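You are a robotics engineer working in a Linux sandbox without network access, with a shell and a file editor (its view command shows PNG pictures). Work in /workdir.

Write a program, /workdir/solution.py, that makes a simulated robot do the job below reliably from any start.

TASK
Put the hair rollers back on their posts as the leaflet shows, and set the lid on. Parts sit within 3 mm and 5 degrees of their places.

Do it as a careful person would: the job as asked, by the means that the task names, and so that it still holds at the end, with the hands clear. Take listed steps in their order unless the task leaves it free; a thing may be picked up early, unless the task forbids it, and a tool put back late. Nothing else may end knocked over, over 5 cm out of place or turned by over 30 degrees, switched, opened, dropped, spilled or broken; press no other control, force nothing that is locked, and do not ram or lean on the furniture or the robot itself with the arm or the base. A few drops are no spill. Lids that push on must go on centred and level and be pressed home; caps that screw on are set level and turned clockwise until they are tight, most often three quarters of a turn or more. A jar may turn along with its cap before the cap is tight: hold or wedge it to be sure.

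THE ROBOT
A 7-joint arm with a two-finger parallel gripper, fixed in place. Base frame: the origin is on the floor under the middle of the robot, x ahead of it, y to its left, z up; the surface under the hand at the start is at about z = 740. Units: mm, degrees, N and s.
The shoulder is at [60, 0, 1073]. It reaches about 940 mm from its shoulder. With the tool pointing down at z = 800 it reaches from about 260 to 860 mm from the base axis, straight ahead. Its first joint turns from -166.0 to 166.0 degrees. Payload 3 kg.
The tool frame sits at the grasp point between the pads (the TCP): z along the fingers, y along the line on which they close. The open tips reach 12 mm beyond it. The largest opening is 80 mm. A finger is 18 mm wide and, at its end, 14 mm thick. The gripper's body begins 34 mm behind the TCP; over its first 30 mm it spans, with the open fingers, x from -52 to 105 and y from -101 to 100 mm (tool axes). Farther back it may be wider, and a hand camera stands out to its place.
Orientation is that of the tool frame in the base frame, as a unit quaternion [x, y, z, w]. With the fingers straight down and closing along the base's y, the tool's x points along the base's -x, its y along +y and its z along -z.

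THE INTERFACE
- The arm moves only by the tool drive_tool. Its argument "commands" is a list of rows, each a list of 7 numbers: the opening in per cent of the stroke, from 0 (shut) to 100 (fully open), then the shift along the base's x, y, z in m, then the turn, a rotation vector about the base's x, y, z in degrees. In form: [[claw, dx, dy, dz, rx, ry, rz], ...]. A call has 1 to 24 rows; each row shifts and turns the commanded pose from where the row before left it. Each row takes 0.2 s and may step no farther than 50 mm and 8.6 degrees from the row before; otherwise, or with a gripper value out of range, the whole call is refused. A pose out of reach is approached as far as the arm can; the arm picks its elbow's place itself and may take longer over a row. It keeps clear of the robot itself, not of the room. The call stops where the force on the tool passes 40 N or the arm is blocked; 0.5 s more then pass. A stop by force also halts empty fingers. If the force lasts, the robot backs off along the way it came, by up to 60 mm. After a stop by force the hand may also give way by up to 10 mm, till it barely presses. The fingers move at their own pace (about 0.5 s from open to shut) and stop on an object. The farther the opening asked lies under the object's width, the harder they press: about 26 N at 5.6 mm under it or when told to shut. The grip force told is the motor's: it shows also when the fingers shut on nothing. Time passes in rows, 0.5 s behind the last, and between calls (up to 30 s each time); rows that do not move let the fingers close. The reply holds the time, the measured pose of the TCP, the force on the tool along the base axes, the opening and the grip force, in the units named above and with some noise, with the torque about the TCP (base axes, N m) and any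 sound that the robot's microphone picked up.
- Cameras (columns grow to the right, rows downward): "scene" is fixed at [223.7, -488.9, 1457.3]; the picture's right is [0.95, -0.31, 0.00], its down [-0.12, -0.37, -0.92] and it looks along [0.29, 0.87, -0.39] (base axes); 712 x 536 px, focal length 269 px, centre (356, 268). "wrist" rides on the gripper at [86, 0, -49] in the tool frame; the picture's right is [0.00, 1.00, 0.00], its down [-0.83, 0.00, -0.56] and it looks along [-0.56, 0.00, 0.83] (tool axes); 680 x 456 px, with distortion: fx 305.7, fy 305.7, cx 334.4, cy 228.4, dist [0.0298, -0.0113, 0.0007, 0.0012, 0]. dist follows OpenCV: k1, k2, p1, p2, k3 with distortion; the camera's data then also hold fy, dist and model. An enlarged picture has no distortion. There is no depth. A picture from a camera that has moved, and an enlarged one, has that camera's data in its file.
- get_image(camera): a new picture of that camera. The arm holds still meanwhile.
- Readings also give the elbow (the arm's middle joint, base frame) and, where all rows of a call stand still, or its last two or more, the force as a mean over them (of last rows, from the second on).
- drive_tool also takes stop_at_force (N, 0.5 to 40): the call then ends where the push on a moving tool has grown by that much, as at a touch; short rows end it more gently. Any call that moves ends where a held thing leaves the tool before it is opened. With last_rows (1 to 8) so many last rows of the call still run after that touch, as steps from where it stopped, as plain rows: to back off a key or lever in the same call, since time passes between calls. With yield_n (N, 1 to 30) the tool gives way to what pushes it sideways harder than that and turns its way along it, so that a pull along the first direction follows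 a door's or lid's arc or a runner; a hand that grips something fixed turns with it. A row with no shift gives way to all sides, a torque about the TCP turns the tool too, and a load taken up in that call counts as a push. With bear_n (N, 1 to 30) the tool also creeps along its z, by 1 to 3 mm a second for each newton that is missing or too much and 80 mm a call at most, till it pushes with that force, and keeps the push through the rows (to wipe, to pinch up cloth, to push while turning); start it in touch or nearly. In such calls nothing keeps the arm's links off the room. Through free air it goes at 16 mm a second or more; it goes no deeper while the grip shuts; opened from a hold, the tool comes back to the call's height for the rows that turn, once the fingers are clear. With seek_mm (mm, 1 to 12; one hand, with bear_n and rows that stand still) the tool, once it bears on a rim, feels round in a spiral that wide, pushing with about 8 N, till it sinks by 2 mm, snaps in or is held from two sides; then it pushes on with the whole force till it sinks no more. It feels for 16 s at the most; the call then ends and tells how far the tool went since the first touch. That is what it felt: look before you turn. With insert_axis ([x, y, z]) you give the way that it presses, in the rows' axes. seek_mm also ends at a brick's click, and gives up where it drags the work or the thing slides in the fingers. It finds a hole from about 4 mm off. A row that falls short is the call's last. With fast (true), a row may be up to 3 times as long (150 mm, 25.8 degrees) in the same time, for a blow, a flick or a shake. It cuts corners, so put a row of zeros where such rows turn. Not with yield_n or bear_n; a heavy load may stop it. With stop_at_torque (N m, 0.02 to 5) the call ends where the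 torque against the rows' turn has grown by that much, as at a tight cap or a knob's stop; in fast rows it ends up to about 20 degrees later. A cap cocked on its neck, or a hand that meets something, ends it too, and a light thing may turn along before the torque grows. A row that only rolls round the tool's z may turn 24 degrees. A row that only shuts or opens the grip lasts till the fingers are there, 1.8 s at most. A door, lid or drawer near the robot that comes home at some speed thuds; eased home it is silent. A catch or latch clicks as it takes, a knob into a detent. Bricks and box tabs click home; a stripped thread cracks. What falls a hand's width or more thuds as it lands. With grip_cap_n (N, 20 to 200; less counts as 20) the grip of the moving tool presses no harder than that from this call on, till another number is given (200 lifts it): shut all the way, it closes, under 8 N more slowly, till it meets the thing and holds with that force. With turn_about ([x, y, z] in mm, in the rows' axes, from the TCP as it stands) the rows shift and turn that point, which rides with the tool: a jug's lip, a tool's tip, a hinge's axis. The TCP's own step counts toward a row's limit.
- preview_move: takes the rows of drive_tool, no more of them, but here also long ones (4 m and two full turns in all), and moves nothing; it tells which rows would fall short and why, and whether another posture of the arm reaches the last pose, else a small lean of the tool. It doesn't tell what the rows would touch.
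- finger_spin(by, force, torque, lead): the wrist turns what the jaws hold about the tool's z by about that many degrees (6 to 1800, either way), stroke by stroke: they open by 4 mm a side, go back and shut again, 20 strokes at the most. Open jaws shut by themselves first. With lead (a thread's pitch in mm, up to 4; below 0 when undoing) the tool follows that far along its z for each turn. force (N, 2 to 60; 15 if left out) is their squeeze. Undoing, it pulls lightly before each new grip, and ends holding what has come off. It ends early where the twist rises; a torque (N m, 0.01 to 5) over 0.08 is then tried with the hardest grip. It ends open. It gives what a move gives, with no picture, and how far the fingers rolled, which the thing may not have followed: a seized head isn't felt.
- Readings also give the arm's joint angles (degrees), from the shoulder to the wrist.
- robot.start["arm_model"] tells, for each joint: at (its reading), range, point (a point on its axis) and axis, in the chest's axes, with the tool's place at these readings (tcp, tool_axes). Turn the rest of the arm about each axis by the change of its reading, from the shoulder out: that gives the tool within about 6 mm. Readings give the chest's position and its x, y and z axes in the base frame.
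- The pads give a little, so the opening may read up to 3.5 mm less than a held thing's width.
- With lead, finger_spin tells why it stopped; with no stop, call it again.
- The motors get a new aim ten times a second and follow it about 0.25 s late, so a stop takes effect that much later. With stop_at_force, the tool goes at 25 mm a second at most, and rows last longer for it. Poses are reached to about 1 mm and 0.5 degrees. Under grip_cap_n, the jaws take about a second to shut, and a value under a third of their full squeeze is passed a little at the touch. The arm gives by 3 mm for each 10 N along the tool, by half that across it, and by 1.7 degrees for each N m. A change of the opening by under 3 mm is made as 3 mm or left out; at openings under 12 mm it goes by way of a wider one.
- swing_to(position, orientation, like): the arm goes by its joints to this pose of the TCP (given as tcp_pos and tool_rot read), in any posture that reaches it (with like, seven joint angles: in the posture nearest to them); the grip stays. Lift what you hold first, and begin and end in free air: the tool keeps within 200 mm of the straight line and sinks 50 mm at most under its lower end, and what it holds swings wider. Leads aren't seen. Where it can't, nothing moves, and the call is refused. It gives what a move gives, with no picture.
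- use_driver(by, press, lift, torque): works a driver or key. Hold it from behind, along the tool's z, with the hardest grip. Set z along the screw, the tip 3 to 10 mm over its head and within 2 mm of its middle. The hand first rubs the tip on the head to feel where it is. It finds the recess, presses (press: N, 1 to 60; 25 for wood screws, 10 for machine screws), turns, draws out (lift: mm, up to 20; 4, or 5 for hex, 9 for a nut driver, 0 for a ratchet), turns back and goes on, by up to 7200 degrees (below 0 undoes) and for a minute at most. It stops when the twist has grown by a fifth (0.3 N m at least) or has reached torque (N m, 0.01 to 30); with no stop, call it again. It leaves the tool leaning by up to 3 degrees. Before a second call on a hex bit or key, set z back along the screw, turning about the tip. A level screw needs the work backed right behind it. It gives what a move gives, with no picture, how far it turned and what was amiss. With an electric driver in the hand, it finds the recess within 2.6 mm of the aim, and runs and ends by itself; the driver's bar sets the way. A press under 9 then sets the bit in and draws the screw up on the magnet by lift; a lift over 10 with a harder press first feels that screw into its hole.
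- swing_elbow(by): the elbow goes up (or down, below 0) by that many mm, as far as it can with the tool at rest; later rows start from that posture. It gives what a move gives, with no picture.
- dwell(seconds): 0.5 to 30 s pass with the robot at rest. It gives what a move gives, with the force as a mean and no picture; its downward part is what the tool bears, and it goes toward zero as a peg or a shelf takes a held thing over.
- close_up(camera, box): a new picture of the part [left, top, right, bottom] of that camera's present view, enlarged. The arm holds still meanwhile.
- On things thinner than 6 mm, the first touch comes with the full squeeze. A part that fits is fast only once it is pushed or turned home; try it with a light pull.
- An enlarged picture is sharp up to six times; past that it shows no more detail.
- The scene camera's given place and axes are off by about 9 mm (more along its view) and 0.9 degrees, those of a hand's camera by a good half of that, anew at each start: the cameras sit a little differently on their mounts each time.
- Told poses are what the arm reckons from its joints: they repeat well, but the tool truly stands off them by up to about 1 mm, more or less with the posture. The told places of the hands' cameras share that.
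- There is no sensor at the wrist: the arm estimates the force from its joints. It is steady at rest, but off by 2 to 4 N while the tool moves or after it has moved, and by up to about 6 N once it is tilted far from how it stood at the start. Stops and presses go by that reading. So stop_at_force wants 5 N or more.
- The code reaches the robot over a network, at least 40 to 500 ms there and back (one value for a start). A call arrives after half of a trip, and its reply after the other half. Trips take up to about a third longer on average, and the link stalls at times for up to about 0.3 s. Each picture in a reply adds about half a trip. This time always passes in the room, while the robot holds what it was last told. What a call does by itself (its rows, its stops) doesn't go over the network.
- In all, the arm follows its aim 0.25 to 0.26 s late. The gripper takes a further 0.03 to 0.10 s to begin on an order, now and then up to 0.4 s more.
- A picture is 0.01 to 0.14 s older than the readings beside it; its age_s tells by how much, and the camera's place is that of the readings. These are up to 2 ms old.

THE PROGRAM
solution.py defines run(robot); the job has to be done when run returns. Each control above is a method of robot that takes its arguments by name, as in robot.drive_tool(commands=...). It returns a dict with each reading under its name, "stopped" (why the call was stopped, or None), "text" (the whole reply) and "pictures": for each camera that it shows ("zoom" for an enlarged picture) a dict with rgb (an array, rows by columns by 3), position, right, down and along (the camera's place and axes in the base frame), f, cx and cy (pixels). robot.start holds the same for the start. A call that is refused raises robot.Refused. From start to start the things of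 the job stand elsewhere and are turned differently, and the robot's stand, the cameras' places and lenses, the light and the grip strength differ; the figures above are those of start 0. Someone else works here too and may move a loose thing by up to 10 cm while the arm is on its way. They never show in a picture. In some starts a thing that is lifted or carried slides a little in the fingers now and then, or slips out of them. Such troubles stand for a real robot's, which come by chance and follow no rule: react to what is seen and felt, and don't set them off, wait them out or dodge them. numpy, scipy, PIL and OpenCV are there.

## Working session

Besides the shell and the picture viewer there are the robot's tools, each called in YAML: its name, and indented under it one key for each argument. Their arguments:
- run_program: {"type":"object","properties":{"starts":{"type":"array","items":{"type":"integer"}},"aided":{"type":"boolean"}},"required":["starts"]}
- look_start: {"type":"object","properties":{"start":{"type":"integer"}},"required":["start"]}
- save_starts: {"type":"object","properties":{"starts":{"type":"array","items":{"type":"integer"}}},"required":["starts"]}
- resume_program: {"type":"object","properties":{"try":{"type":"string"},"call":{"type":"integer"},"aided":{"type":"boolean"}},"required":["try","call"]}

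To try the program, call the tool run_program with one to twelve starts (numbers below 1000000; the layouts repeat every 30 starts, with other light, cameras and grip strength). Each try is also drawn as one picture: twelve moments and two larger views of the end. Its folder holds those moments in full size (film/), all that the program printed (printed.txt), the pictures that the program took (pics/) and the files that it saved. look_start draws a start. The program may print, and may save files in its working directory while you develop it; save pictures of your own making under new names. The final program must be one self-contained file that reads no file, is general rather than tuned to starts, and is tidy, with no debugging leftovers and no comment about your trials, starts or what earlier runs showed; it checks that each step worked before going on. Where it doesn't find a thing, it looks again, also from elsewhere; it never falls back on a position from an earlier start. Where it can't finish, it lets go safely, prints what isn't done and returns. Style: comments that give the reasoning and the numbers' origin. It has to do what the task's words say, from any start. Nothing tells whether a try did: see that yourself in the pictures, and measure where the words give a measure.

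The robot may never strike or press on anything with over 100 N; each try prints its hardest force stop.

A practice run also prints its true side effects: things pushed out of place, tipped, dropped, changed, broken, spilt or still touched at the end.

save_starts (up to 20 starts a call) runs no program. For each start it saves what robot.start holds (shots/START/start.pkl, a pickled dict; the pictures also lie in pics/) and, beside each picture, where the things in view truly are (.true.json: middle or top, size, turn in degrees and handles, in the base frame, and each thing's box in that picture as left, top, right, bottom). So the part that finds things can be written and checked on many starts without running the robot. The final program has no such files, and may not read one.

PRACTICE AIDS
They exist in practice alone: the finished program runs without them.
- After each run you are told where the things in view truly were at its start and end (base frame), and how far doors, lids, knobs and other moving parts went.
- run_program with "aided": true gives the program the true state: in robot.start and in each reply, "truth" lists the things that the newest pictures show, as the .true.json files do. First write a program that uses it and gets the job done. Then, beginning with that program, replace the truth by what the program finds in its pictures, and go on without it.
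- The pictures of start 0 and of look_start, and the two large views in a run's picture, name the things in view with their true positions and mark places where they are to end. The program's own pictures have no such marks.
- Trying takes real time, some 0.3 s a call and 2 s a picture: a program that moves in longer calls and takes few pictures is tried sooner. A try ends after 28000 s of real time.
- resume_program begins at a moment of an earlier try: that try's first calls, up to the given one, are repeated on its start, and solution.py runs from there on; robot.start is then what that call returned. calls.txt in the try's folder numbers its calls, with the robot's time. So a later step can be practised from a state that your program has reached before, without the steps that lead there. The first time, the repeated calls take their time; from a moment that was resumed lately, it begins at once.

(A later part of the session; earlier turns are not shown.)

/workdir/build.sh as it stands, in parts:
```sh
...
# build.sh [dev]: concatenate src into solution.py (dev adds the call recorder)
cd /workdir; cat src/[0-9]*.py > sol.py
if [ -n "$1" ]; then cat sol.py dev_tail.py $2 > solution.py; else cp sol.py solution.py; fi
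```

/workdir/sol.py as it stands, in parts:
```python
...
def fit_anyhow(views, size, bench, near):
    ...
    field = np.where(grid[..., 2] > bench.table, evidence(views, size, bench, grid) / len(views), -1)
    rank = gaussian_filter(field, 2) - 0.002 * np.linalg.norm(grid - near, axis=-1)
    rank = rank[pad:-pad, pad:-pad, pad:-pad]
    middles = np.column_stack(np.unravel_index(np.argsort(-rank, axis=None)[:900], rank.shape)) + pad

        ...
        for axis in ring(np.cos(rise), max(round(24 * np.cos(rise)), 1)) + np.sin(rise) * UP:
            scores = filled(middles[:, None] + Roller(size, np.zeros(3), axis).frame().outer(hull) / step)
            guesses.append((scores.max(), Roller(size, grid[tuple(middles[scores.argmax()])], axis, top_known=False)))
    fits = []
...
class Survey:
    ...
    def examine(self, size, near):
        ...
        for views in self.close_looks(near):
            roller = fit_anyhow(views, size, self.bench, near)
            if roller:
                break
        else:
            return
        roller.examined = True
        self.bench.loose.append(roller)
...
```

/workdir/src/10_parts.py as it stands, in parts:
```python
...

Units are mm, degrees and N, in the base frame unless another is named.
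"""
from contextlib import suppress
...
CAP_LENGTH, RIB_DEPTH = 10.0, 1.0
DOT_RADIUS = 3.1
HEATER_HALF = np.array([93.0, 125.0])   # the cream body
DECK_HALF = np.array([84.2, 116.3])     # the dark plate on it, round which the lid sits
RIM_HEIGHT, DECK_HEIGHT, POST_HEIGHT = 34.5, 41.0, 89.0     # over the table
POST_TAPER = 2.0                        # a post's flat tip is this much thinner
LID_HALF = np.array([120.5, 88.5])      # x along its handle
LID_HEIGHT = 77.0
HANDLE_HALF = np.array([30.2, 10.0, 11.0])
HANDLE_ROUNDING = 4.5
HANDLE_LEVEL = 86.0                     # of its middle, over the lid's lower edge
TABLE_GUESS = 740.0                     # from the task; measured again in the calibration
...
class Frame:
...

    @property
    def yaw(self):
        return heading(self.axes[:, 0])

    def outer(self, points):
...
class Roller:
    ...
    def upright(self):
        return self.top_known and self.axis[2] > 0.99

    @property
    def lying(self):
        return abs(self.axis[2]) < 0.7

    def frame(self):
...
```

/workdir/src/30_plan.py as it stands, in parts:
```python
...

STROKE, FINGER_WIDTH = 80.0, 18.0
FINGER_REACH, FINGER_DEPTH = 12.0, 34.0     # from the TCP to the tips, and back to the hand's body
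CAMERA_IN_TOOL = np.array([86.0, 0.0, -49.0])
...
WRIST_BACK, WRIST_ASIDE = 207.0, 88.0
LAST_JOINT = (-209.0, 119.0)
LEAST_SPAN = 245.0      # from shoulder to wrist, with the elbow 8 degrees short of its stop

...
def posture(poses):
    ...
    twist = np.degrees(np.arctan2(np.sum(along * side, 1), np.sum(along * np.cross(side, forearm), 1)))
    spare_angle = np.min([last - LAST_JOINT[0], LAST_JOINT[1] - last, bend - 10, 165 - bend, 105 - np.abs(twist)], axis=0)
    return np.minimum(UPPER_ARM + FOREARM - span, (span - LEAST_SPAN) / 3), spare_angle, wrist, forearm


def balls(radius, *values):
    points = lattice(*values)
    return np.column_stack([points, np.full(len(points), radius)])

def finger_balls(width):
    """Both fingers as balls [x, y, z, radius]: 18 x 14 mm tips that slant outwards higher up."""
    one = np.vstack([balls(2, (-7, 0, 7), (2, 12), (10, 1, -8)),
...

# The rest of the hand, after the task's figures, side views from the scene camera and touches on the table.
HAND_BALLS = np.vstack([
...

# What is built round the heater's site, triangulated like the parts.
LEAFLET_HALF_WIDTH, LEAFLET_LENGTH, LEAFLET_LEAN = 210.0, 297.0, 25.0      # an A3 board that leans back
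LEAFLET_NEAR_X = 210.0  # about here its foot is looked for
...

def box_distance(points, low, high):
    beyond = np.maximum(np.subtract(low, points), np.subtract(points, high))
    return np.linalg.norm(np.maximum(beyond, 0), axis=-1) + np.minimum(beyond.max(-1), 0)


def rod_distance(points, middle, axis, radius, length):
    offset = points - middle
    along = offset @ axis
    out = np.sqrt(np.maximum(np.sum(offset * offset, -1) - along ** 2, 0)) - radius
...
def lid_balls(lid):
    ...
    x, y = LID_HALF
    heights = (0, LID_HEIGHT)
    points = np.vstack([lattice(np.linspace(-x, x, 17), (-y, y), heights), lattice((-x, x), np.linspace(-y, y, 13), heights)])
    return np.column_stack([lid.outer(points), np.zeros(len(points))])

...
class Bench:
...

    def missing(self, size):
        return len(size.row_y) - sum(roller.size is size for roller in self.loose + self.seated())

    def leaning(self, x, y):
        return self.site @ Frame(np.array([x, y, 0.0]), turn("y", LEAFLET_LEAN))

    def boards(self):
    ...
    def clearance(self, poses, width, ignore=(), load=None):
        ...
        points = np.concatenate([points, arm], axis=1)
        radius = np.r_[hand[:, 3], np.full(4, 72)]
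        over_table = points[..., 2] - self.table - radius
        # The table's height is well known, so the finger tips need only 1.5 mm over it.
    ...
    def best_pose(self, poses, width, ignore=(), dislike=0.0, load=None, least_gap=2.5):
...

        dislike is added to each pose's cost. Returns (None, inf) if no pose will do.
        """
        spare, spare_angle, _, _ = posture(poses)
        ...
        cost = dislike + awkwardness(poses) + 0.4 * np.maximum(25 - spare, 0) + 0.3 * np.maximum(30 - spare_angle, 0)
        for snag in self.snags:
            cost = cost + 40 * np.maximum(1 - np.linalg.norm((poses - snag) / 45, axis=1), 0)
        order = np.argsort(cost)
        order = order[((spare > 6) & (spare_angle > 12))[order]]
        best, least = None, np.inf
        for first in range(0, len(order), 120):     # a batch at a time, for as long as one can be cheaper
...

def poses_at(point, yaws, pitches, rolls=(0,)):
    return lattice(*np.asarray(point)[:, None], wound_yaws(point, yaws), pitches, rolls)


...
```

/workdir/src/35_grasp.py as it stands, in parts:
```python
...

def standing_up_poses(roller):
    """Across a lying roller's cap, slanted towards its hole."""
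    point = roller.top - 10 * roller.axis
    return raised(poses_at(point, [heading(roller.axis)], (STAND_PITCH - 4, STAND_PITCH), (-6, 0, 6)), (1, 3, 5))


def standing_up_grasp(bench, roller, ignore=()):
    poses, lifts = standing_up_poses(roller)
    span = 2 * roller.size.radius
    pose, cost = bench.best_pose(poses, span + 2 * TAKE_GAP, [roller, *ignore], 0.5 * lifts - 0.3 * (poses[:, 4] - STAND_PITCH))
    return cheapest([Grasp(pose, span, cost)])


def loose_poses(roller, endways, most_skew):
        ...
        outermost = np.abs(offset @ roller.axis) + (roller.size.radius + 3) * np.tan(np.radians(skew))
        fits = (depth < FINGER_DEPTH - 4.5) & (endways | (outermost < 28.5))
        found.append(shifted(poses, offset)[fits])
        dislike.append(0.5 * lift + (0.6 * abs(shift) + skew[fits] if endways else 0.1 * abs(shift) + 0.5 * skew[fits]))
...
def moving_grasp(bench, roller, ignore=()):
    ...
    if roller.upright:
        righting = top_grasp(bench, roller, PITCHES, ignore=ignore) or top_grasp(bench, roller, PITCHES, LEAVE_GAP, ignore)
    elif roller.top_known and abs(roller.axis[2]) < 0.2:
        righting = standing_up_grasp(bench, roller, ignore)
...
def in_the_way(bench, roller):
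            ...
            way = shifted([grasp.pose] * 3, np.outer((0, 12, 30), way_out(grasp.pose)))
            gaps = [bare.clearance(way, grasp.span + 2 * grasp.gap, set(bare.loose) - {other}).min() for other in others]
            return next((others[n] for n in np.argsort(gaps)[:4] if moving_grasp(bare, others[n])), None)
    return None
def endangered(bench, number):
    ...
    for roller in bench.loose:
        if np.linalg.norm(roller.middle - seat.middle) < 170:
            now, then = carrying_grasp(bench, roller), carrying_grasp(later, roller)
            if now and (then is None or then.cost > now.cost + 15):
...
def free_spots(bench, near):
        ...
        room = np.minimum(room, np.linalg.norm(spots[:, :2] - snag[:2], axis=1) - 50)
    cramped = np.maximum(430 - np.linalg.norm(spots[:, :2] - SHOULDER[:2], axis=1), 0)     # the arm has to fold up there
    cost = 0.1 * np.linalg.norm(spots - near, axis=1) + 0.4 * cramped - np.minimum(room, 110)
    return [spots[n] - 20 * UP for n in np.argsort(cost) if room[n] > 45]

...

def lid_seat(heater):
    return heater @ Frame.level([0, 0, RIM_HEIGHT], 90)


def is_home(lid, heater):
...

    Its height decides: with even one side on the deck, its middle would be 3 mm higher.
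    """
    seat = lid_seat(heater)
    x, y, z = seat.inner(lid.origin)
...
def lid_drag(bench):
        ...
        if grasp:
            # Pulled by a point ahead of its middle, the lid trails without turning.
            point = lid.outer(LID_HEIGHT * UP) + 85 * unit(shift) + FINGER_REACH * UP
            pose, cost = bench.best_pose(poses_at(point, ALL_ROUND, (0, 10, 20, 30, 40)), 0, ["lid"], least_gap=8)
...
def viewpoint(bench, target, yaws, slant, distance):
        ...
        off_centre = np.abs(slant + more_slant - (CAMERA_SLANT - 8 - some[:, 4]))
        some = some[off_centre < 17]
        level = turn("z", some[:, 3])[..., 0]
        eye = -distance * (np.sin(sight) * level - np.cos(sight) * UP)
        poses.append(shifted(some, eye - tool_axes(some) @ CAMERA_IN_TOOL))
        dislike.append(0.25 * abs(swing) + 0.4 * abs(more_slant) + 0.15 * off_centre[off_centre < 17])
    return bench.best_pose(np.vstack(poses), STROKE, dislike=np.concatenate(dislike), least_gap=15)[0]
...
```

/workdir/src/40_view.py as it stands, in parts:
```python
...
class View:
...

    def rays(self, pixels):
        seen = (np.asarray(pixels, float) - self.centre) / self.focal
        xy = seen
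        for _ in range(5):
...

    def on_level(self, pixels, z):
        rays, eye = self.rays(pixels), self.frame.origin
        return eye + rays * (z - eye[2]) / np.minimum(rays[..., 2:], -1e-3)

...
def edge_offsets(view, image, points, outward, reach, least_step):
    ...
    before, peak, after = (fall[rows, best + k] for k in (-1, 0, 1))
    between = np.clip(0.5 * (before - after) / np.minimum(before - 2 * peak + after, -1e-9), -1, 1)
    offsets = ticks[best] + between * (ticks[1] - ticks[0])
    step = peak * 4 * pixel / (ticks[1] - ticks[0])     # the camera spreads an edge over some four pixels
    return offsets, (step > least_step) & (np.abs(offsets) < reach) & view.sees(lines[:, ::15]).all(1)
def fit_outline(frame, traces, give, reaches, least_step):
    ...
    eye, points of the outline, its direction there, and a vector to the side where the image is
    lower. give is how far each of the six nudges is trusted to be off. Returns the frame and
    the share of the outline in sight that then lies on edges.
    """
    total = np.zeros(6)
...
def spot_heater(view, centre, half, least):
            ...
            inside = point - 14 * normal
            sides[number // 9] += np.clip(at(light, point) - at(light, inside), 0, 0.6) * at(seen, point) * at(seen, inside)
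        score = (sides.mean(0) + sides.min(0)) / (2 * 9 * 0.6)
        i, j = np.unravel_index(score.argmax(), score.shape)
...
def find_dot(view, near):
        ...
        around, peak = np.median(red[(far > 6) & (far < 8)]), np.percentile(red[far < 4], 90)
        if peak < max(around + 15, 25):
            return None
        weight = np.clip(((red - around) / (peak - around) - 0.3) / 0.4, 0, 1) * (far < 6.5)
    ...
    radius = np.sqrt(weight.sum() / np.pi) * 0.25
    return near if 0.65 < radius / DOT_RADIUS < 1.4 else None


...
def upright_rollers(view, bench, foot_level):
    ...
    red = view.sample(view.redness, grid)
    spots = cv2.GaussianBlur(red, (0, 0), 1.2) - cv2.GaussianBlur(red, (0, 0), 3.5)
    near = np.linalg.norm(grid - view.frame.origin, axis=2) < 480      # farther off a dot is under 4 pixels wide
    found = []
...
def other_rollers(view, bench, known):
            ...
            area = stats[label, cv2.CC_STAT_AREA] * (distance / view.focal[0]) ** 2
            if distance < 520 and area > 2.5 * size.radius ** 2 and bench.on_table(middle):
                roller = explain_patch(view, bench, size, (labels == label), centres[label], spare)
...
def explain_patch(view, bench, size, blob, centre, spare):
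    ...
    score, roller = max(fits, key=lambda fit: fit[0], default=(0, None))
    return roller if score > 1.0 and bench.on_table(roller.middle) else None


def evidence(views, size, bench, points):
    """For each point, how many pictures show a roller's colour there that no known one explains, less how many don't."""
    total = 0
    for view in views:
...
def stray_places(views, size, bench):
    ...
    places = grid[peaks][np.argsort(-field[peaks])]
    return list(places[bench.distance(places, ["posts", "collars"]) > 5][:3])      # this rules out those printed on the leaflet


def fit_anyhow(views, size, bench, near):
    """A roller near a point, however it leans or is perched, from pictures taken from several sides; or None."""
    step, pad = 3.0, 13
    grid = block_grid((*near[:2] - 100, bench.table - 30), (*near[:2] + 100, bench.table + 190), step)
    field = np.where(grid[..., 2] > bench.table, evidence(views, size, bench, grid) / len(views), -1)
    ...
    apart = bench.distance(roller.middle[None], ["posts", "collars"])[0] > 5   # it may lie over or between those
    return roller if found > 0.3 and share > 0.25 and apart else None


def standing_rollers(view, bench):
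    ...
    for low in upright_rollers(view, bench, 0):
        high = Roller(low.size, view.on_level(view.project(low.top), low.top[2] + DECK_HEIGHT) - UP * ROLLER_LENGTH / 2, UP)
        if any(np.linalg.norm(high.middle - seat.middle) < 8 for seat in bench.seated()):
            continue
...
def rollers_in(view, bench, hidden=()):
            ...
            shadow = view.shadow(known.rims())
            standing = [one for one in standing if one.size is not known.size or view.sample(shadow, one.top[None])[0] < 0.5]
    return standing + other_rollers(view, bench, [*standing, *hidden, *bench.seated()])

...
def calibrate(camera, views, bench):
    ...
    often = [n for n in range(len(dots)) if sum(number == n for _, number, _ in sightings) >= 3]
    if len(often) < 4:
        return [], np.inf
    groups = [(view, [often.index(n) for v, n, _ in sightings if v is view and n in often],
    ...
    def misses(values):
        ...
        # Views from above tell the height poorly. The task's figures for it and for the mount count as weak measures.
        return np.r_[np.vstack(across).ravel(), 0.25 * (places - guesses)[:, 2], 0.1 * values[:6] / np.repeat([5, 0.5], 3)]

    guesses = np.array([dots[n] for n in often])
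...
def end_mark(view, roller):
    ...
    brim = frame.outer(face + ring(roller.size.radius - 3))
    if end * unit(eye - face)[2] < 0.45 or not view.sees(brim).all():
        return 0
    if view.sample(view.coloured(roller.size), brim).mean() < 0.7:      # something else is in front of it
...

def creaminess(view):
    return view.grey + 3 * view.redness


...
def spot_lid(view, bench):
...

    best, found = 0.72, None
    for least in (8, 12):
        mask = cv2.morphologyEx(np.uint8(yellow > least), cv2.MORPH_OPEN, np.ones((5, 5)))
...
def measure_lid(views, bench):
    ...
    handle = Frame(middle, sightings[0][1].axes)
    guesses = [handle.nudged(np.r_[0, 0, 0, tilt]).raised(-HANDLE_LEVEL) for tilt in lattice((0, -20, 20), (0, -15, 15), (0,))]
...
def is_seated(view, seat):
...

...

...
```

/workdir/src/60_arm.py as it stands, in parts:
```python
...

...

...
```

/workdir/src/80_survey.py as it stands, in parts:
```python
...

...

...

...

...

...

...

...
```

```bash
cd /workdir; cp -r src src_044; cat ed.py; cat > /tmp/e.py <<'E'
import sys; sys.path.insert(0,'/workdir')
from ed import sub
sub('src/40_view.py',
('''    rank = gaussian_filter(field, 2) - 0.002 * np.linalg.norm(grid - near, axis=-1)
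    rank = rank[pad:-pad, pad:-pad, pad:-pad]
''','''    remote = 0.002 * np.linalg.norm(grid - near, axis=-1)      # of two like rollers, the nearer is meant
    rank = (gaussian_filter(field, 2) - remote)[pad:-pad, pad:-pad, pad:-pad]
'''),
('''            scores = filled(middles[:, None] + Roller(size, np.zeros(3), axis).frame().outer(hull) / step)
''','''            body = Roller(size, np.zeros(3), axis).frame().outer(hull) / step
            scores = filled(middles[:, None] + body) - remote[tuple(middles.T)]
'''))
sub('src/80_survey.py',
('''            roller = fit_anyhow(views, size, self.bench, near)
            if roller:
''','''            roller = fit_anyhow(views, size, self.bench, near)
            # The search spans 60 mm each way, and may have cut off one that is near its edge.
            if roller and np.abs(roller.middle - near)[:2].max() > 45:
                roller = fit_anyhow(views, size, self.bench, roller.middle)
            if roller:
'''))
E
python3 /tmp/e.py; ./build.sh dev; cat > t_tmp.py <<'E'
import sol, replay, numpy as np, pickle, copy
np.set_printoptions(suppress=True,linewidth=170)
r=replay.Fake('044_start229',stop=330)
orig=sol.fit_anyhow; keep=[]
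def fa(views,size,bench,near):
    out=orig(views,size,bench,near)
    print('   call',r.n,'near',near.round(),'->',out and out.middle.round())
    return out
sol.fit_anyhow=fa
try: sol.run(r)
except replay.End as e: print('end',e)
E
python3 t_tmp.py 2>&1 | grep -E "anyhow|call|end" | tail -22 | cut -c1-170
```

```text
def sub(p,*pairs):
    s=open(p).read()
    for a,b in pairs:
        assert a in s,(p,a)
        s=s.replace(a,b)
    open(p,'w').write(s)
def cut(p,a,b,new):
    """replace from the start of a up to the start of b"""
    s=open(p).read(); i=s.index(a); j=s.index(b,i) if b else len(s)
    open(p,'w').write(s[:i]+new+s[j:])
  anyhow medium [504.8 254.6 770.8] [0.02 0.02 1.  ] 0.9 0.97
   call 147 near [505. 255. 771.] -> [505. 255. 771.]
  anyhow small [713.4 225.8 751.8] [-0.12 -0.99 -0.01] 0.92 0.98
   call 157 near [713. 226. 752.] -> [713. 226. 752.]
  anyhow medium [854.2 110.8 755. ] [-0.92 -0.38 -0.02] 0.92 1.0
   call 166 near [854. 111. 755.] -> [854. 111. 755.]
  anyhow small [713.3 225.7 752.2] [-0.12 -0.99 -0.01] 0.95 0.98
   call 234 near [713. 226. 752.] -> [713. 226. 752.]
  anyhow medium [775.8 129.3 755.4] [-0.21  0.98  0.  ] 0.99 1.0
   call 244 near [776. 129. 755.] -> [776. 129. 755.]
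  anyhow medium [854.1 110.8 755.3] [0.92 0.39 0.02] 0.94 1.0
   call 257 near [854. 111. 755.] -> [854. 111. 755.]
  anyhow small [713.4 225.6 752. ] [-0.12 -0.99 -0.  ] 0.94 0.99
   call 307 near [713. 226. 752.] -> [713. 226. 752.]
  anyhow medium [710.  157.4 755.1] [0.78 0.62 0.01] 0.9 0.92
   call 317 near [710. 158. 755.] -> [710. 157. 755.]
end call 320: get_image logged, drive_tool asked
```

```bash
cd /workdir; cat > /tmp/e.py <<'E'
import re,glob
for p in sorted(glob.glob('/workdir/src/*.py')):
    out=[]
    for l in open(p).read().rstrip('\n').split('\n'):
        s=l.strip()
        if s.startswith(('print(" ','print("posts"','np.set_printoptions','off = lid_seat(bench.heater).inverse()','step = (view.tool @ self.held_lid).inverse()')):
            l+='  #dbg'
        out.append(l)
    open(p,'w').write('\n'.join(out)+'\n')
E
python3 /tmp/e.py
cat > build.sh <<'E'
#!/bin/bash
# build.sh [dev [probe]]: concatenate src into solution.py (dev keeps the #dbg lines and adds the call recorder)
cd /workdir
first=1; for f in src/[0-9]*.py; do [ -z "$first" ] && printf '\n\n'; first=; cat $f; done > sol.py
if [ -n "$1" ]; then cat sol.py dev_tail.py $2 > solution.py; else grep -v '#dbg$' sol.py > solution.py; fi
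E
cat > lint.py <<'E'
import ast,sys,re,collections,builtins
src=open('solution.py').read(); t=ast.parse(src)
for n,l in enumerate(src.split('\n'),1):
    if len(l)>120: print('long',n,len(l),l.strip()[:60])
    if l!=l.rstrip(): print('trailing',n)
loads=collections.Counter()
for n in ast.walk(t):
    if isinstance(n,ast.Name) and isinstance(n.ctx,ast.Load): loads[n.id]+=1
    if isinstance(n,ast.Attribute) and isinstance(n.ctx,ast.Load): loads[n.attr]+=1
top=set()
for n in t.body:
    if isinstance(n,(ast.Import,ast.ImportFrom)): top|={a.asname or a.name for a in n.names}
    elif isinstance(n,(ast.FunctionDef,ast.ClassDef)): top.add(n.name)
    elif isinstance(n,ast.Assign): top|={x.id for x in ast.walk(n) if isinstance(x,ast.Name) and isinstance(x.ctx,ast.Store)}
print('unused top',sorted(x for x in top if not loads[x]))
print('unused methods',[f.name for c in t.body if isinstance(c,ast.ClassDef) for f in c.body if isinstance(f,ast.FunctionDef) and not loads[f.name] and not f.name.startswith('__')])
print('unused attrs',sorted({n.attr for n in ast.walk(t) if isinstance(n,ast.Attribute) and isinstance(n.ctx,ast.Store) and not loads[n.attr]}))
funcs=[f for f in t.body if isinstance(f,ast.FunctionDef)]+[f for c in t.body if isinstance(c,ast.ClassDef) for f in c.body if isinstance(f,ast.FunctionDef)]
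for f in funcs:
    st={x.id for x in ast.walk(f) if isinstance(x,ast.Name) and isinstance(x.ctx,ast.Store)}|{a.arg for x in ast.walk(f) if isinstance(x,ast.arguments) for a in x.args+x.kwonlyargs+[y for y in (x.vararg,x.kwarg) if y]}|{x.name for x in ast.walk(f) if isinstance(x,(ast.FunctionDef,ast.ExceptHandler)) and x is not f and x.name}
    ld={x.id for x in ast.walk(f) if isinstance(x,ast.Name) and isinstance(x.ctx,ast.Load)}
    un=[x for x in st-ld if not x.startswith('_') and x!='self']
    if un: print('unused local',f.name,un)
    ud=[x for x in ld-st-top if not hasattr(builtins,x)]
    if ud: print('UNDEFINED',f.name,ud)
    sh=[x for x in st&top]
    if sh: print('shadows',f.name,sh)
print(src.count('\n'),'lines; prints:',[l.strip()[:50] for l in src.split('\n') if 'print(' in l])
E
./build.sh; python3 lint.py
```

```text
long 256 122 spare_angle = np.min([last - LAST_JOINT[0], LAST_JOINT[1] - 
long 314 126 points = np.vstack([lattice(np.linspace(-x, x, 17), (-y, y),
long 515 128 pose, cost = bench.best_pose(poses, span + 2 * TAKE_GAP, [ro
long 574 123 righting = top_grasp(bench, roller, PITCHES, ignore=ignore) 
long 594 121 gaps = [bare.clearance(way, grasp.span + 2 * grasp.gap, set(
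long 639 121 cramped = np.maximum(430 - np.linalg.norm(spots[:, :2] - SHO
long 1059 124 sides[number // 9] += np.clip(at(light, point) - at(light, i
long 1244 121 """For each point, how many pictures show a roller's colour 
long 1268 128 return list(places[bench.distance(places, ["posts", "collars
long 1306 124 high = Roller(low.size, view.on_level(view.project(low.top),
long 1322 125 standing = [one for one in standing if one.size is not known
long 1359 123 return np.r_[np.vstack(across).ravel(), 0.25 * (places - gue
long 1483 127 guesses = [handle.nudged(np.r_[0, 0, 0, tilt]).raised(-HANDL
long 2073 122 bench.filled -= {number for number, seat in enumerate(seats(
long 2108 122 if short < ONTO_POST / 2:       # the fit is loose: one that
long 2298 123 print("Done: the rollers are on their posts and the lid is o
unused top ['POST_TAPER', 'run']
unused methods []
unused attrs []
shadows drum ['z']
shadows posts ['size']
shadows seats ['size']
shadows lid_balls ['x']
shadows holding_poses ['x', 'z']
shadows is_home ['x', 'z']
shadows lid_pose ['x', 'z']
shadows spot_for_lid ['x']
shadows edge_offsets ['between']
shadows has_top ['size']
shadows upright_rollers ['size']
shadows roller_outline ['size']
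shadows other_rollers ['size']
shadows explain_patch ['size']
shadows evidence ['size']
shadows stray_places ['size']
shadows fit_anyhow ['size']
shadows find_leaflet ['x']
shadows frame ['x']
shadows missing ['size']
shadows leaning ['x']
shadows on_table ['x']
shadows distort ['x']
shadows on_level ['z']
shadows coloured ['size']
shadows any_roller ['size']
shadows tint ['size']
shadows look_round ['x']
shadows look_again ['size']
shadows examine ['size']
shadows lid_sightings ['x']
2311 lines; prints: ['print("Setback:", setback)', 'print(f"Not done: {ROLLER_COUNT - filled} of the r', 'print("Done: the rollers are on their posts and th', 'print("Setback:", setback)']
```

```bash
cd /workdir; cat > /tmp/e.py <<'E'
import sys; sys.path.insert(0,'/workdir')
from ed import sub
sub('src/10_parts.py',
('''POST_TAPER = 2.0                        # a post's flat tip is this much thinner
''',''),
('''Units are mm, degrees and N, in the base frame unless another is named.
''','''Units are mm, degrees and N, in the base frame unless another is named. Choices are ranked
by a cost; for scale, 1 is what a gap of 10 mm or a pitch of 10 degrees costs.
'''),
('''DOT_RADIUS = 3.1
''','''DOT_RADIUS = 3.1                        # the red dot on a roller's cap
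'''),
('''HANDLE_HALF = np.array([30.2, 10.0, 11.0])
HANDLE_ROUNDING = 4.5
''','''HANDLE_HALF = np.array([30.2, 10.0, 11.0])
HANDLE_ROUNDING = 4.5                   # the radius of its edges
'''),
('''    def lying(self):
        return abs(self.axis[2]) < 0.7
''','''    def lying(self):
        return abs(self.axis[2]) < 0.7      # nearer to level than to plumb
'''),
('''        return self.top_known and self.axis[2] > 0.99
''','''        return self.top_known and self.axis[2] > 0.99       # within 8 degrees, as it is when measured roughly
'''),
)
sub('src/30_plan.py',
('''STROKE, FINGER_WIDTH = 80.0, 18.0
''','''# The hand's sizes, from the task.
STROKE, FINGER_WIDTH = 80.0, 18.0
'''),
('''LAST_JOINT = (-209.0, 119.0)
''','''LAST_JOINT = (-209.0, 119.0)    # its range, counted from where the camera is towards the robot
'''),
('''    spare_angle = np.min([last - LAST_JOINT[0], LAST_JOINT[1] - last, bend - 10, 165 - bend, 105 - np.abs(twist)], axis=0)
    return np.minimum(UPPER_ARM + FOREARM - span, (span - LEAST_SPAN) / 3), spare_angle, wrist, forearm
''','''    spare_angles = [last - LAST_JOINT[0], LAST_JOINT[1] - last, bend - 10, 165 - bend, 105 - np.abs(twist)]
    spare = np.minimum(UPPER_ARM + FOREARM - span, (span - LEAST_SPAN) / 3)
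    return spare, np.min(spare_angles, axis=0), wrist, forearm
'''),
('''def balls(radius, *values):
''','''def balls(radius, *values):
    """Balls [x, y, z, radius] at every combination of the values for x, y and z."""
'''),
('''    """Both fingers as balls [x, y, z, radius]: 18 x 14 mm tips that slant outwards higher up."""''',
 '''    """Both fingers in the tool frame: 18 x 14 mm tips on shanks that slant outwards."""'''),
('''# The rest of the hand, after the task's figures, side views from the scene camera and touches on the table.''',
 '''# The rest of the hand, after the task's figures and its side views in the scene camera.'''),
('''# What is built round the heater's site, triangulated like the parts.
''','''# The workplace round the heater's site, triangulated like the parts. It marks what the hand keeps off
# and where it is worth looking; whatever is to be handled is located in the pictures.
'''),
('''def box_distance(points, low, high):
''','''def box_distance(points, low, high):
    """Negative inside the box."""
'''),
('''def rod_distance(points, middle, axis, radius, length):
''','''def rod_distance(points, middle, axis, radius, length):
    """Negative inside the cylinder."""
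'''),
('''    heights = (0, LID_HEIGHT)
    points = np.vstack([lattice(np.linspace(-x, x, 17), (-y, y), heights), lattice((-x, x), np.linspace(-y, y, 13), heights)])
''','''    points = np.vstack([lattice(np.linspace(-x, x, 17), (-y, y), (0, LID_HEIGHT)),
                        lattice((-x, x), np.linspace(-y, y, 13), (0, LID_HEIGHT))])
'''),
('''    def missing(self, size):
''','''    def missing(self, size):
        """How many rollers of that size are not accounted for."""
'''),
('''    def leaning(self, x, y):
''','''    def leaning(self, x, y):
        """The frame of a leaflet whose foot is there."""
'''),
('''        radius = np.r_[hand[:, 3], np.full(4, 72)]
''','''        radius = np.r_[hand[:, 3], np.full(4, 72)]      # the forearm, generously
'''),
('''        dislike is added to each pose's cost. Returns (None, inf) if no pose will do.
''','''        dislike is added to each pose's cost. least_gap covers the arm's error of 1 mm and the pictures' of as much.
        Returns (None, inf) if no pose will do.
'''),
('''        for snag in self.snags:
            cost = cost''','''        for snag in self.snags:     # poses within 45 mm or degrees of a snag are likely to snag too
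            cost = cost'''),
('''        order = order[((spare > 6) & (spare_angle > 12))[order]]
''','''        order = order[((spare > 6) & (spare_angle > 12))[order]]    # the arm's model is good to 6 mm
'''),
('''def poses_at(point, yaws, pitches, rolls=(0,)):
''','''def poses_at(point, yaws, pitches, rolls=(0,)):
    """All poses with the TCP at a point and these angles."""
'''),
)
sub('src/35_grasp.py',
('''    pose, cost = bench.best_pose(poses, span + 2 * TAKE_GAP, [roller, *ignore], 0.5 * lifts - 0.3 * (poses[:, 4] - STAND_PITCH))
''','''    dislike = 0.5 * lifts + 0.3 * (STAND_PITCH - poses[:, 4])   # less pitch here takes more to stand it up
    pose, cost = bench.best_pose(poses, span + 2 * TAKE_GAP, [roller, *ignore], dislike)
'''),
('''def standing_up_poses(roller):
    """Across a lying roller's cap, slanted towards its hole."""
    point = roller.top - 10 * roller.axis
    return raised(poses_at(point, [heading(roller.axis)], (STAND_PITCH - 4, STAND_PITCH), (-6, 0, 6)), (1, 3, 5))


def standing_up_grasp(bench, roller, ignore=()):
    poses, lifts = standing_up_poses(roller)
''','''def standing_up_grasp(bench, roller, ignore=()):
    """Across a lying roller's cap, slanted towards its hole."""
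    point = roller.top - CAP_LENGTH * roller.axis
    poses = poses_at(point, [heading(roller.axis)], (STAND_PITCH - 4, STAND_PITCH), (-6, 0, 6))
    poses, lifts = raised(poses, (1, 3, 5))
'''),
('''        fits = (depth < FINGER_DEPTH - 4.5) & (endways | (outermost < 28.5))
''','''        fits = (depth < FINGER_DEPTH - 4.5) & (endways | (outermost < ROLLER_LENGTH / 2 - 2.5))
'''),
('''        righting = top_grasp(bench, roller, PITCHES, ignore=ignore) or top_grasp(bench, roller, PITCHES, LEAVE_GAP, ignore)
''','''        righting = (top_grasp(bench, roller, PITCHES, TAKE_GAP, ignore)
                    or top_grasp(bench, roller, PITCHES, LEAVE_GAP, ignore))
'''),
('''            gaps = [bare.clearance(way, grasp.span + 2 * grasp.gap, set(bare.loose) - {other}).min() for other in others]
''','''            width = grasp.span + 2 * grasp.gap
            gaps = [bare.clearance(way, width, set(bare.loose) - {other}).min() for other in others]
'''),
('''        if np.linalg.norm(roller.middle - seat.middle) < 170:
''','''        if np.linalg.norm(roller.middle - seat.middle) < 170:   # the hand's body and camera reach no farther
'''),
('''    cramped = np.maximum(430 - np.linalg.norm(spots[:, :2] - SHOULDER[:2], axis=1), 0)     # the arm has to fold up there
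    cost = 0.1 * np.linalg.norm(spots - near, axis=1) + 0.4 * cramped - np.minimum(room, 110)
''','''    # Close to the robot the arm has to fold up. More room than the hand's half width is of no use,
    # and the least that will do is a lying roller's half length and a finger's thickness.
    cramped = np.maximum(430 - np.linalg.norm(spots[:, :2] - SHOULDER[:2], axis=1), 0)
    cost = 0.1 * np.linalg.norm(spots - near, axis=1) + 0.4 * cramped - np.minimum(room, 110)
'''),
('''def lid_seat(heater):
''','''def lid_seat(heater):
    """The lid as it is to end up: on the rim, with its handle along the rows."""
'''),
('''    Its height decides: with even one side on the deck, its middle would be 3 mm higher.
''','''    Its height decides: with even one side on the deck, its middle would be 3 mm higher.
    The other limits only rule out a lid that is at that height somewhere else.
'''),
('''            # Pulled by a point ahead of its middle, the lid trails without turning.
''','''            # Pulled by a point well ahead of its middle, the lid trails without turning.
'''),
('''        some = some[off_centre < 17]
''','''        in_picture = off_centre < 17    # the picture is 73 degrees high, and the fingers take its lower third
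        some = some[in_picture]
'''),
('''0.15 * off_centre[off_centre < 17])''','''0.15 * off_centre[in_picture])'''),
)
sub('src/40_view.py',
('''    @property
    def frame(self):
        return Frame(self.told.origin''','''    @property
    def frame(self):
        """The camera's true pose, as far as it has been calibrated."""
        return Frame(self.told.origin'''),
('''    def rays(self, pixels):
''','''    def rays(self, pixels):
        """The sight lines through pixels. The distortion is so slight that five rounds undo it."""
'''),
('''    def on_level(self, pixels, z):
''','''    def on_level(self, pixels, z):
        """Where the pixels' sight lines meet that height."""
'''),
('''    between = np.clip(0.5 * (before - after) / np.minimum(before - 2 * peak + after, -1e-9), -1, 1)
    offsets = ticks[best] + between * (ticks[1] - ticks[0])
''','''    vertex = np.clip(0.5 * (before - after) / np.minimum(before - 2 * peak + after, -1e-9), -1, 1)     # of a parabola
    offsets = ticks[best] + vertex * (ticks[1] - ticks[0])
'''),
('''    lower. give is how far each of the six nudges is trusted to be off. Returns the frame and
    the share of the outline in sight that then lies on edges.
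''','''    lower. give is how far each of the six nudges is trusted to be off. reaches are the search
    widths in mm, round by round, and least_step is the least contrast that counts as an edge.
    Returns the frame and the share of the outline in sight that then lies on edges.
'''),
('''            sides[number // 9] += np.clip(at(light, point) - at(light, inside), 0, 0.6) * at(seen, point) * at(seen, inside)
''','''            contrast = np.clip(at(light, point) - at(light, inside), 0, 0.6)    # twice as light is plain enough
            sides[number // 9] += contrast * at(seen, point) * at(seen, inside)
'''),
('''        if peak < max(around + 15, 25):
''','''        if peak < max(around + 15, 25):     # several times the pictures' grain
'''),
('''    return near if 0.65 < radius / DOT_RADIUS < 1.4 else None
''','''    return near if 0.65 < radius / DOT_RADIUS < 1.4 else None   # blur alters so small a spot's size
'''),
('''    spots = cv2.GaussianBlur(red, (0, 0), 1.2) - cv2.GaussianBlur(red, (0, 0), 3.5)
''','''    spots = cv2.GaussianBlur(red, (0, 0), 1.2) - cv2.GaussianBlur(red, (0, 0), 3.5)    # tuned to the dot's size
'''),
('''            if distance < 520 and area > 2.5''','''            # An end face alone has pi r^2, so a smaller patch is the edge of something known.
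            if distance < 520 and area > 2.5'''),
('''    return roller if score > 1.0 and bench.on_table(roller.middle) else None
''','''    return roller if score > 1.0 and bench.on_table(roller.middle) else None    # two thirds of a perfect 1.5
'''),
('''    """For each point, how many pictures show a roller's colour there that no known one explains, less how many don't."""
''','''    """For each point, how many pictures show the colour of an unknown roller there, less how many don't.

    A picture abstains where a post or a known roller may hide the point.
    """
'''),
('''    return list(places[bench.distance(places, ["posts", "collars"]) > 5][:3])      # this rules out those printed on the leaflet
''','''    in_the_open = bench.distance(places, ["posts", "collars"]) > 5      # not printed on the leaflet
    return list(places[in_the_open][:3])
'''),
('''    step, pad = 3.0, 13
''','''    step, pad = 3.0, 13     # the pad is in cells, and holds half a roller
'''),
('''    return roller if found > 0.3 and share > 0.25 and apart else None
''','''    return roller if found > 0.3 and share > 0.25 and apart else None   # it may well be half hidden
'''),
('''        high = Roller(low.size, view.on_level(view.project(low.top), low.top[2] + DECK_HEIGHT) - UP * ROLLER_LENGTH / 2, UP)
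''','''        high_top = view.on_level(view.project(low.top), low.top[2] + DECK_HEIGHT)
        high = Roller(low.size, high_top - UP * ROLLER_LENGTH / 2, UP)
'''),
('''            standing = [one for one in standing if one.size is not known.size or view.sample(shadow, one.top[None])[0] < 0.5]
''','''            standing = [one for one in standing
                        if one.size is not known.size or view.sample(shadow, one.top[None])[0] < 0.5]
'''),
('''        return np.r_[np.vstack(across).ravel(), 0.25 * (places - guesses)[:, 2], 0.1 * values[:6] / np.repeat([5, 0.5], 3)]
''','''        heights, mount = (places - guesses)[:, 2], values[:6] / np.repeat([5, 0.5], 3)
        return np.r_[np.vstack(across).ravel(), 0.25 * heights, 0.1 * mount]
'''),
('''    if len(often) < 4:
''','''    if len(often) < 4:      # fewer would not pin down the mount's six unknowns
'''),
('''    if end * unit(eye - face)[2] < 0.45 or not view.sees(brim).all():
''','''    if end * unit(eye - face)[2] < 0.45 or not view.sees(brim).all():   # at a flatter angle the dot is a mere streak
'''),
('''def creaminess(view):
''','''def creaminess(view):
    """High on the leaflet, which is lighter or else warmer in colour than what is round it."""
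'''),
('''    best, found = 0.72, None
''','''    best, found = 0.72, None    # the least overlap of patch and handle; blurred edges cost the rest
'''),
('''    guesses = [handle.nudged(np.r_[0, 0, 0, tilt]).raised(-HANDLE_LEVEL) for tilt in lattice((0, -20, 20), (0, -15, 15), (0,))]
''','''    tilts = lattice((0, -20, 20), (0, -15, 15), (0,))       # as when one side rests on the heater
    guesses = [handle.nudged(np.r_[0, 0, 0, tilt]).raised(-HANDLE_LEVEL) for tilt in tilts]
'''),
('''    """Whether the picture shows a dot of the right roller where it is when the roller is home."""''',
 '''    """Whether the picture shows the right roller's dot within the task's 3 mm of its place."""'''),
('''def in_each_other(a, b):
''','''def in_each_other(a, b):
    """Whether two rollers overlap so far that they must be one and the same."""
'''),
)
sub('src/60_arm.py',
('''    def note(self, reply):
''','''    def note(self, reply):
        """Keep a reply's readings."""
'''),
('''    def locate(self, tool):
''','''    def locate(self, tool):
        """Keep the tool's frame as a pose; the last joint's reading tells how its yaw is wound."""
'''),
('''        """The way from here in even steps, each a shift in m and a rotation vector."""
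''','''        """The way from here in even steps, each a shift in m and a rotation vector.

        A row may have 50 mm and 8.6 degrees at most.
        """
'''),
('''        free = not stopped and np.linalg.norm(self.force) < 12
''','''        # The arm may just be lagging. Unless it feels twice the force reading's error, it is sent once more.
        free = not stopped and np.linalg.norm(self.force) < 12
'''),
)
sub('src/80_survey.py',
('''    def travel(self, goal):
''','''    def travel(self, goal):
        """Go to a pose by a way that is high enough for the load and that the arm can follow."""
'''),
('''    def find_heater(self):
''','''    def find_heater(self):
        """Look at each guess from close by, until half the deck's edge bears one out."""
'''),
('''        bench = self.bench

        def fit(guess):''','''        bench = self.bench
        if not views:
            raise Setback("the hand can't get to look at the heater")

        def fit(guess):'''),
('''    def find_leaflet(self):
''','''    def find_leaflet(self):
        """Locate the leaflet, so that the hand can work close to it. Returns the view that shows it."""
'''),
('''            if miss < 0.6:
''','''            if miss < 0.6:      # about a pixel at these distances
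'''),
('''        # The leaflet shows the thick posts at the back; the right way round fits better by about 5.
''','''        # The leaflet shows the thick posts at the back; it takes five clear tips to the contrary to overrule that.
'''),
('''    def read_ends(self, views):
''','''    def read_ends(self, views):
        """Settle which end has the dot, for the rollers of which the views show an end."""
'''),
('''    def measure_lid(self):
''','''    def measure_lid(self):
        """Find the lid afresh and measure it from several sides."""
'''),
)
sub('src/85_job.py',
('''MOST_STEPS, MOST_SETBACKS = 90, 10
''','''MOST_STEPS, MOST_SETBACKS = 90, 10          # with nothing amiss the job takes some 20 steps
'''),
('''                bench.filled -= {number for number, seat in enumerate(seats(bench.heater)) if in_each_other(roller, seat)}
''','''                bench.filled -= {n for n, seat in enumerate(seats(bench.heater)) if in_each_other(roller, seat)}
'''),
('''        for _ in range(3):
            self.travel(shifted(grasp.pose, HOVER * way_out(grasp.pose)))
''','''        for _ in range(3):      # it may have been moved meanwhile, so the last look is from right over the grasp
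            self.travel(shifted(grasp.pose, HOVER * way_out(grasp.pose)))
'''),
('''        if short > 10:
            bench.snags''','''        if short > 10:      # the aim lies 3 mm under the table, and the pose may be up to 4 mm high
            bench.snags'''),
('''    def post_pose(self, number, yaws):
''','''    def post_pose(self, number, yaws):
        """The pose that has the held roller home on that post."""
'''),
('''            if short < ONTO_POST / 2:       # the fit is loose: one that binds in the fingers' tilt slides home when freed
''','''            if short < ONTO_POST / 2:       # the fit is loose: one that binds here slides home when let go
'''),
('''            self.travel(shifted(pose, (ONTO_POST + 27) * UP))
''','''            self.travel(shifted(pose, (ONTO_POST + 27) * UP))       # 13 mm over the seated rollers
'''),
('''        if not 3 < short < 15:
''','''        if not 3 < short < 15:      # 8 if the top is where it should be
'''),
('''    def leave_lid(self):
''','''    def leave_lid(self):
        """Let go of the lid and note where it is."""
'''),
('''        """Leave with empty fingers. What they still hold is first lowered until it rests on something."""
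        bench, arm = self.bench, self.arm
''','''        """Leave with empty fingers. What they still hold is first lowered until it rests on something."""
        bench, arm = self.bench, self.arm
        if bench is None:
            return
'''),
('''        self.travel(np.r_[bench.site.outer([-230, -80, 250]), wound_yaws(bench.site.origin, [bench.site.yaw])[0], 0, 0])
''','''        clear = bench.site.outer([-230, -80, 250])      # high over the table's front, a hand's length from the heater
        self.travel(np.r_[clear, wound_yaws(bench.site.origin, [bench.site.yaw])[0], 0, 0])
'''),
('''        print("Done: the rollers are on their posts and the lid is on." if self.closed else "Not done: the lid is not on.")
''','''        if self.closed:
            print("Done: the rollers are on their posts and the lid is on.")
        else:
            print("Not done: the lid is not on.")
'''),
('''    def report(self):
''','''    def report(self):
        """Print how far the job got."""
'''),
('''    for stages in ((job.set_up, job.work), (job.withdraw,)):
        try:
            for stage in stages:
                stage()
        except (Setback, robot.Refused) as setback:
            print("Setback:", setback)
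        if job.bench is None:
            break
    job.report()
''','''    for stage in (job.work, job.withdraw):
        try:
            stage()
        except Exception as trouble:    # whatever ends the work, the hand still lets go and the state is told
            print("Stopped:", trouble)
    job.report()
'''),
('''        """Go on step by step. After a setback, find out afresh where everything is."""
''','''        """Survey the bench and go on step by step. After a setback, find out afresh where everything is."""
        self.set_up()
'''),
)
E
python3 /tmp/e.py; ./build.sh; python3 lint.py | grep -v shadows; grep -n "lifts\b" src/35_grasp.py | head
```

```text
unused top ['run']
unused methods []
unused attrs []
2362 lines; prints: ['print("Setback:", setback)', 'print(f"Not done: {ROLLER_COUNT - filled} of the r', 'print("Done: the rollers are on their posts and th', 'print("Not done: the lid is not on.")', 'print("Stopped:", trouble)']
28:    poses, lifts = raised(poses, (0, 4))
29:    pose, cost = bench.best_pose(poses, span + 2 * gap, [roller, *ignore], lifts)
44:def raised(poses, lifts):
45:    """Each pose drawn back by each lift, which keeps the finger tips off the table; and those lifts."""
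46:    return (np.vstack([shifted(poses, lift * way_out(poses)) for lift in lifts]), np.repeat(lifts, len(poses)))
53:    poses, lifts = raised(poses, (1, 3, 5))
55:    dislike = 0.5 * lifts + 0.3 * (STAND_PITCH - poses[:, 4])   # less pitch here takes more to stand it up
```

```bash
cd /workdir; sed -i "s/# tuned to the dot's size/# matched to the dot's size/" src/40_view.py; ./build.sh; python3 lint.py | grep -v shadows; grep -n -i -E "\b(trial|start [0-9]|run [0-9]|earlier|debug|dbg|todo|probe)" solution.py; cat > t_tmp.py <<'E'
import importlib.util, replay, numpy as np
spec=importlib.util.spec_from_file_location('fin','solution.py'); import sys; m=importlib.util.module_from_spec(spec); sys.modules['fin']=m; spec.loader.exec_module(m)
r=replay.Fake('044_start238')
m.run(r); print(r.n,len(r.log))
E
time python3 t_tmp.py | tail
```

```text
unused top ['run']
unused methods []
unused attrs []
2362 lines; prints: ['print("Setback:", setback)', 'print(f"Not done: {ROLLER_COUNT - filled} of the r', 'print("Done: the rollers are on their posts and th', 'print("Not done: the lid is not on.")', 'print("Stopped:", trouble)']
Done: the rollers are on their posts and the lid is on.
457 457
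real	1m41.088s
user	1m40.844s
sys	0m0.413s
```

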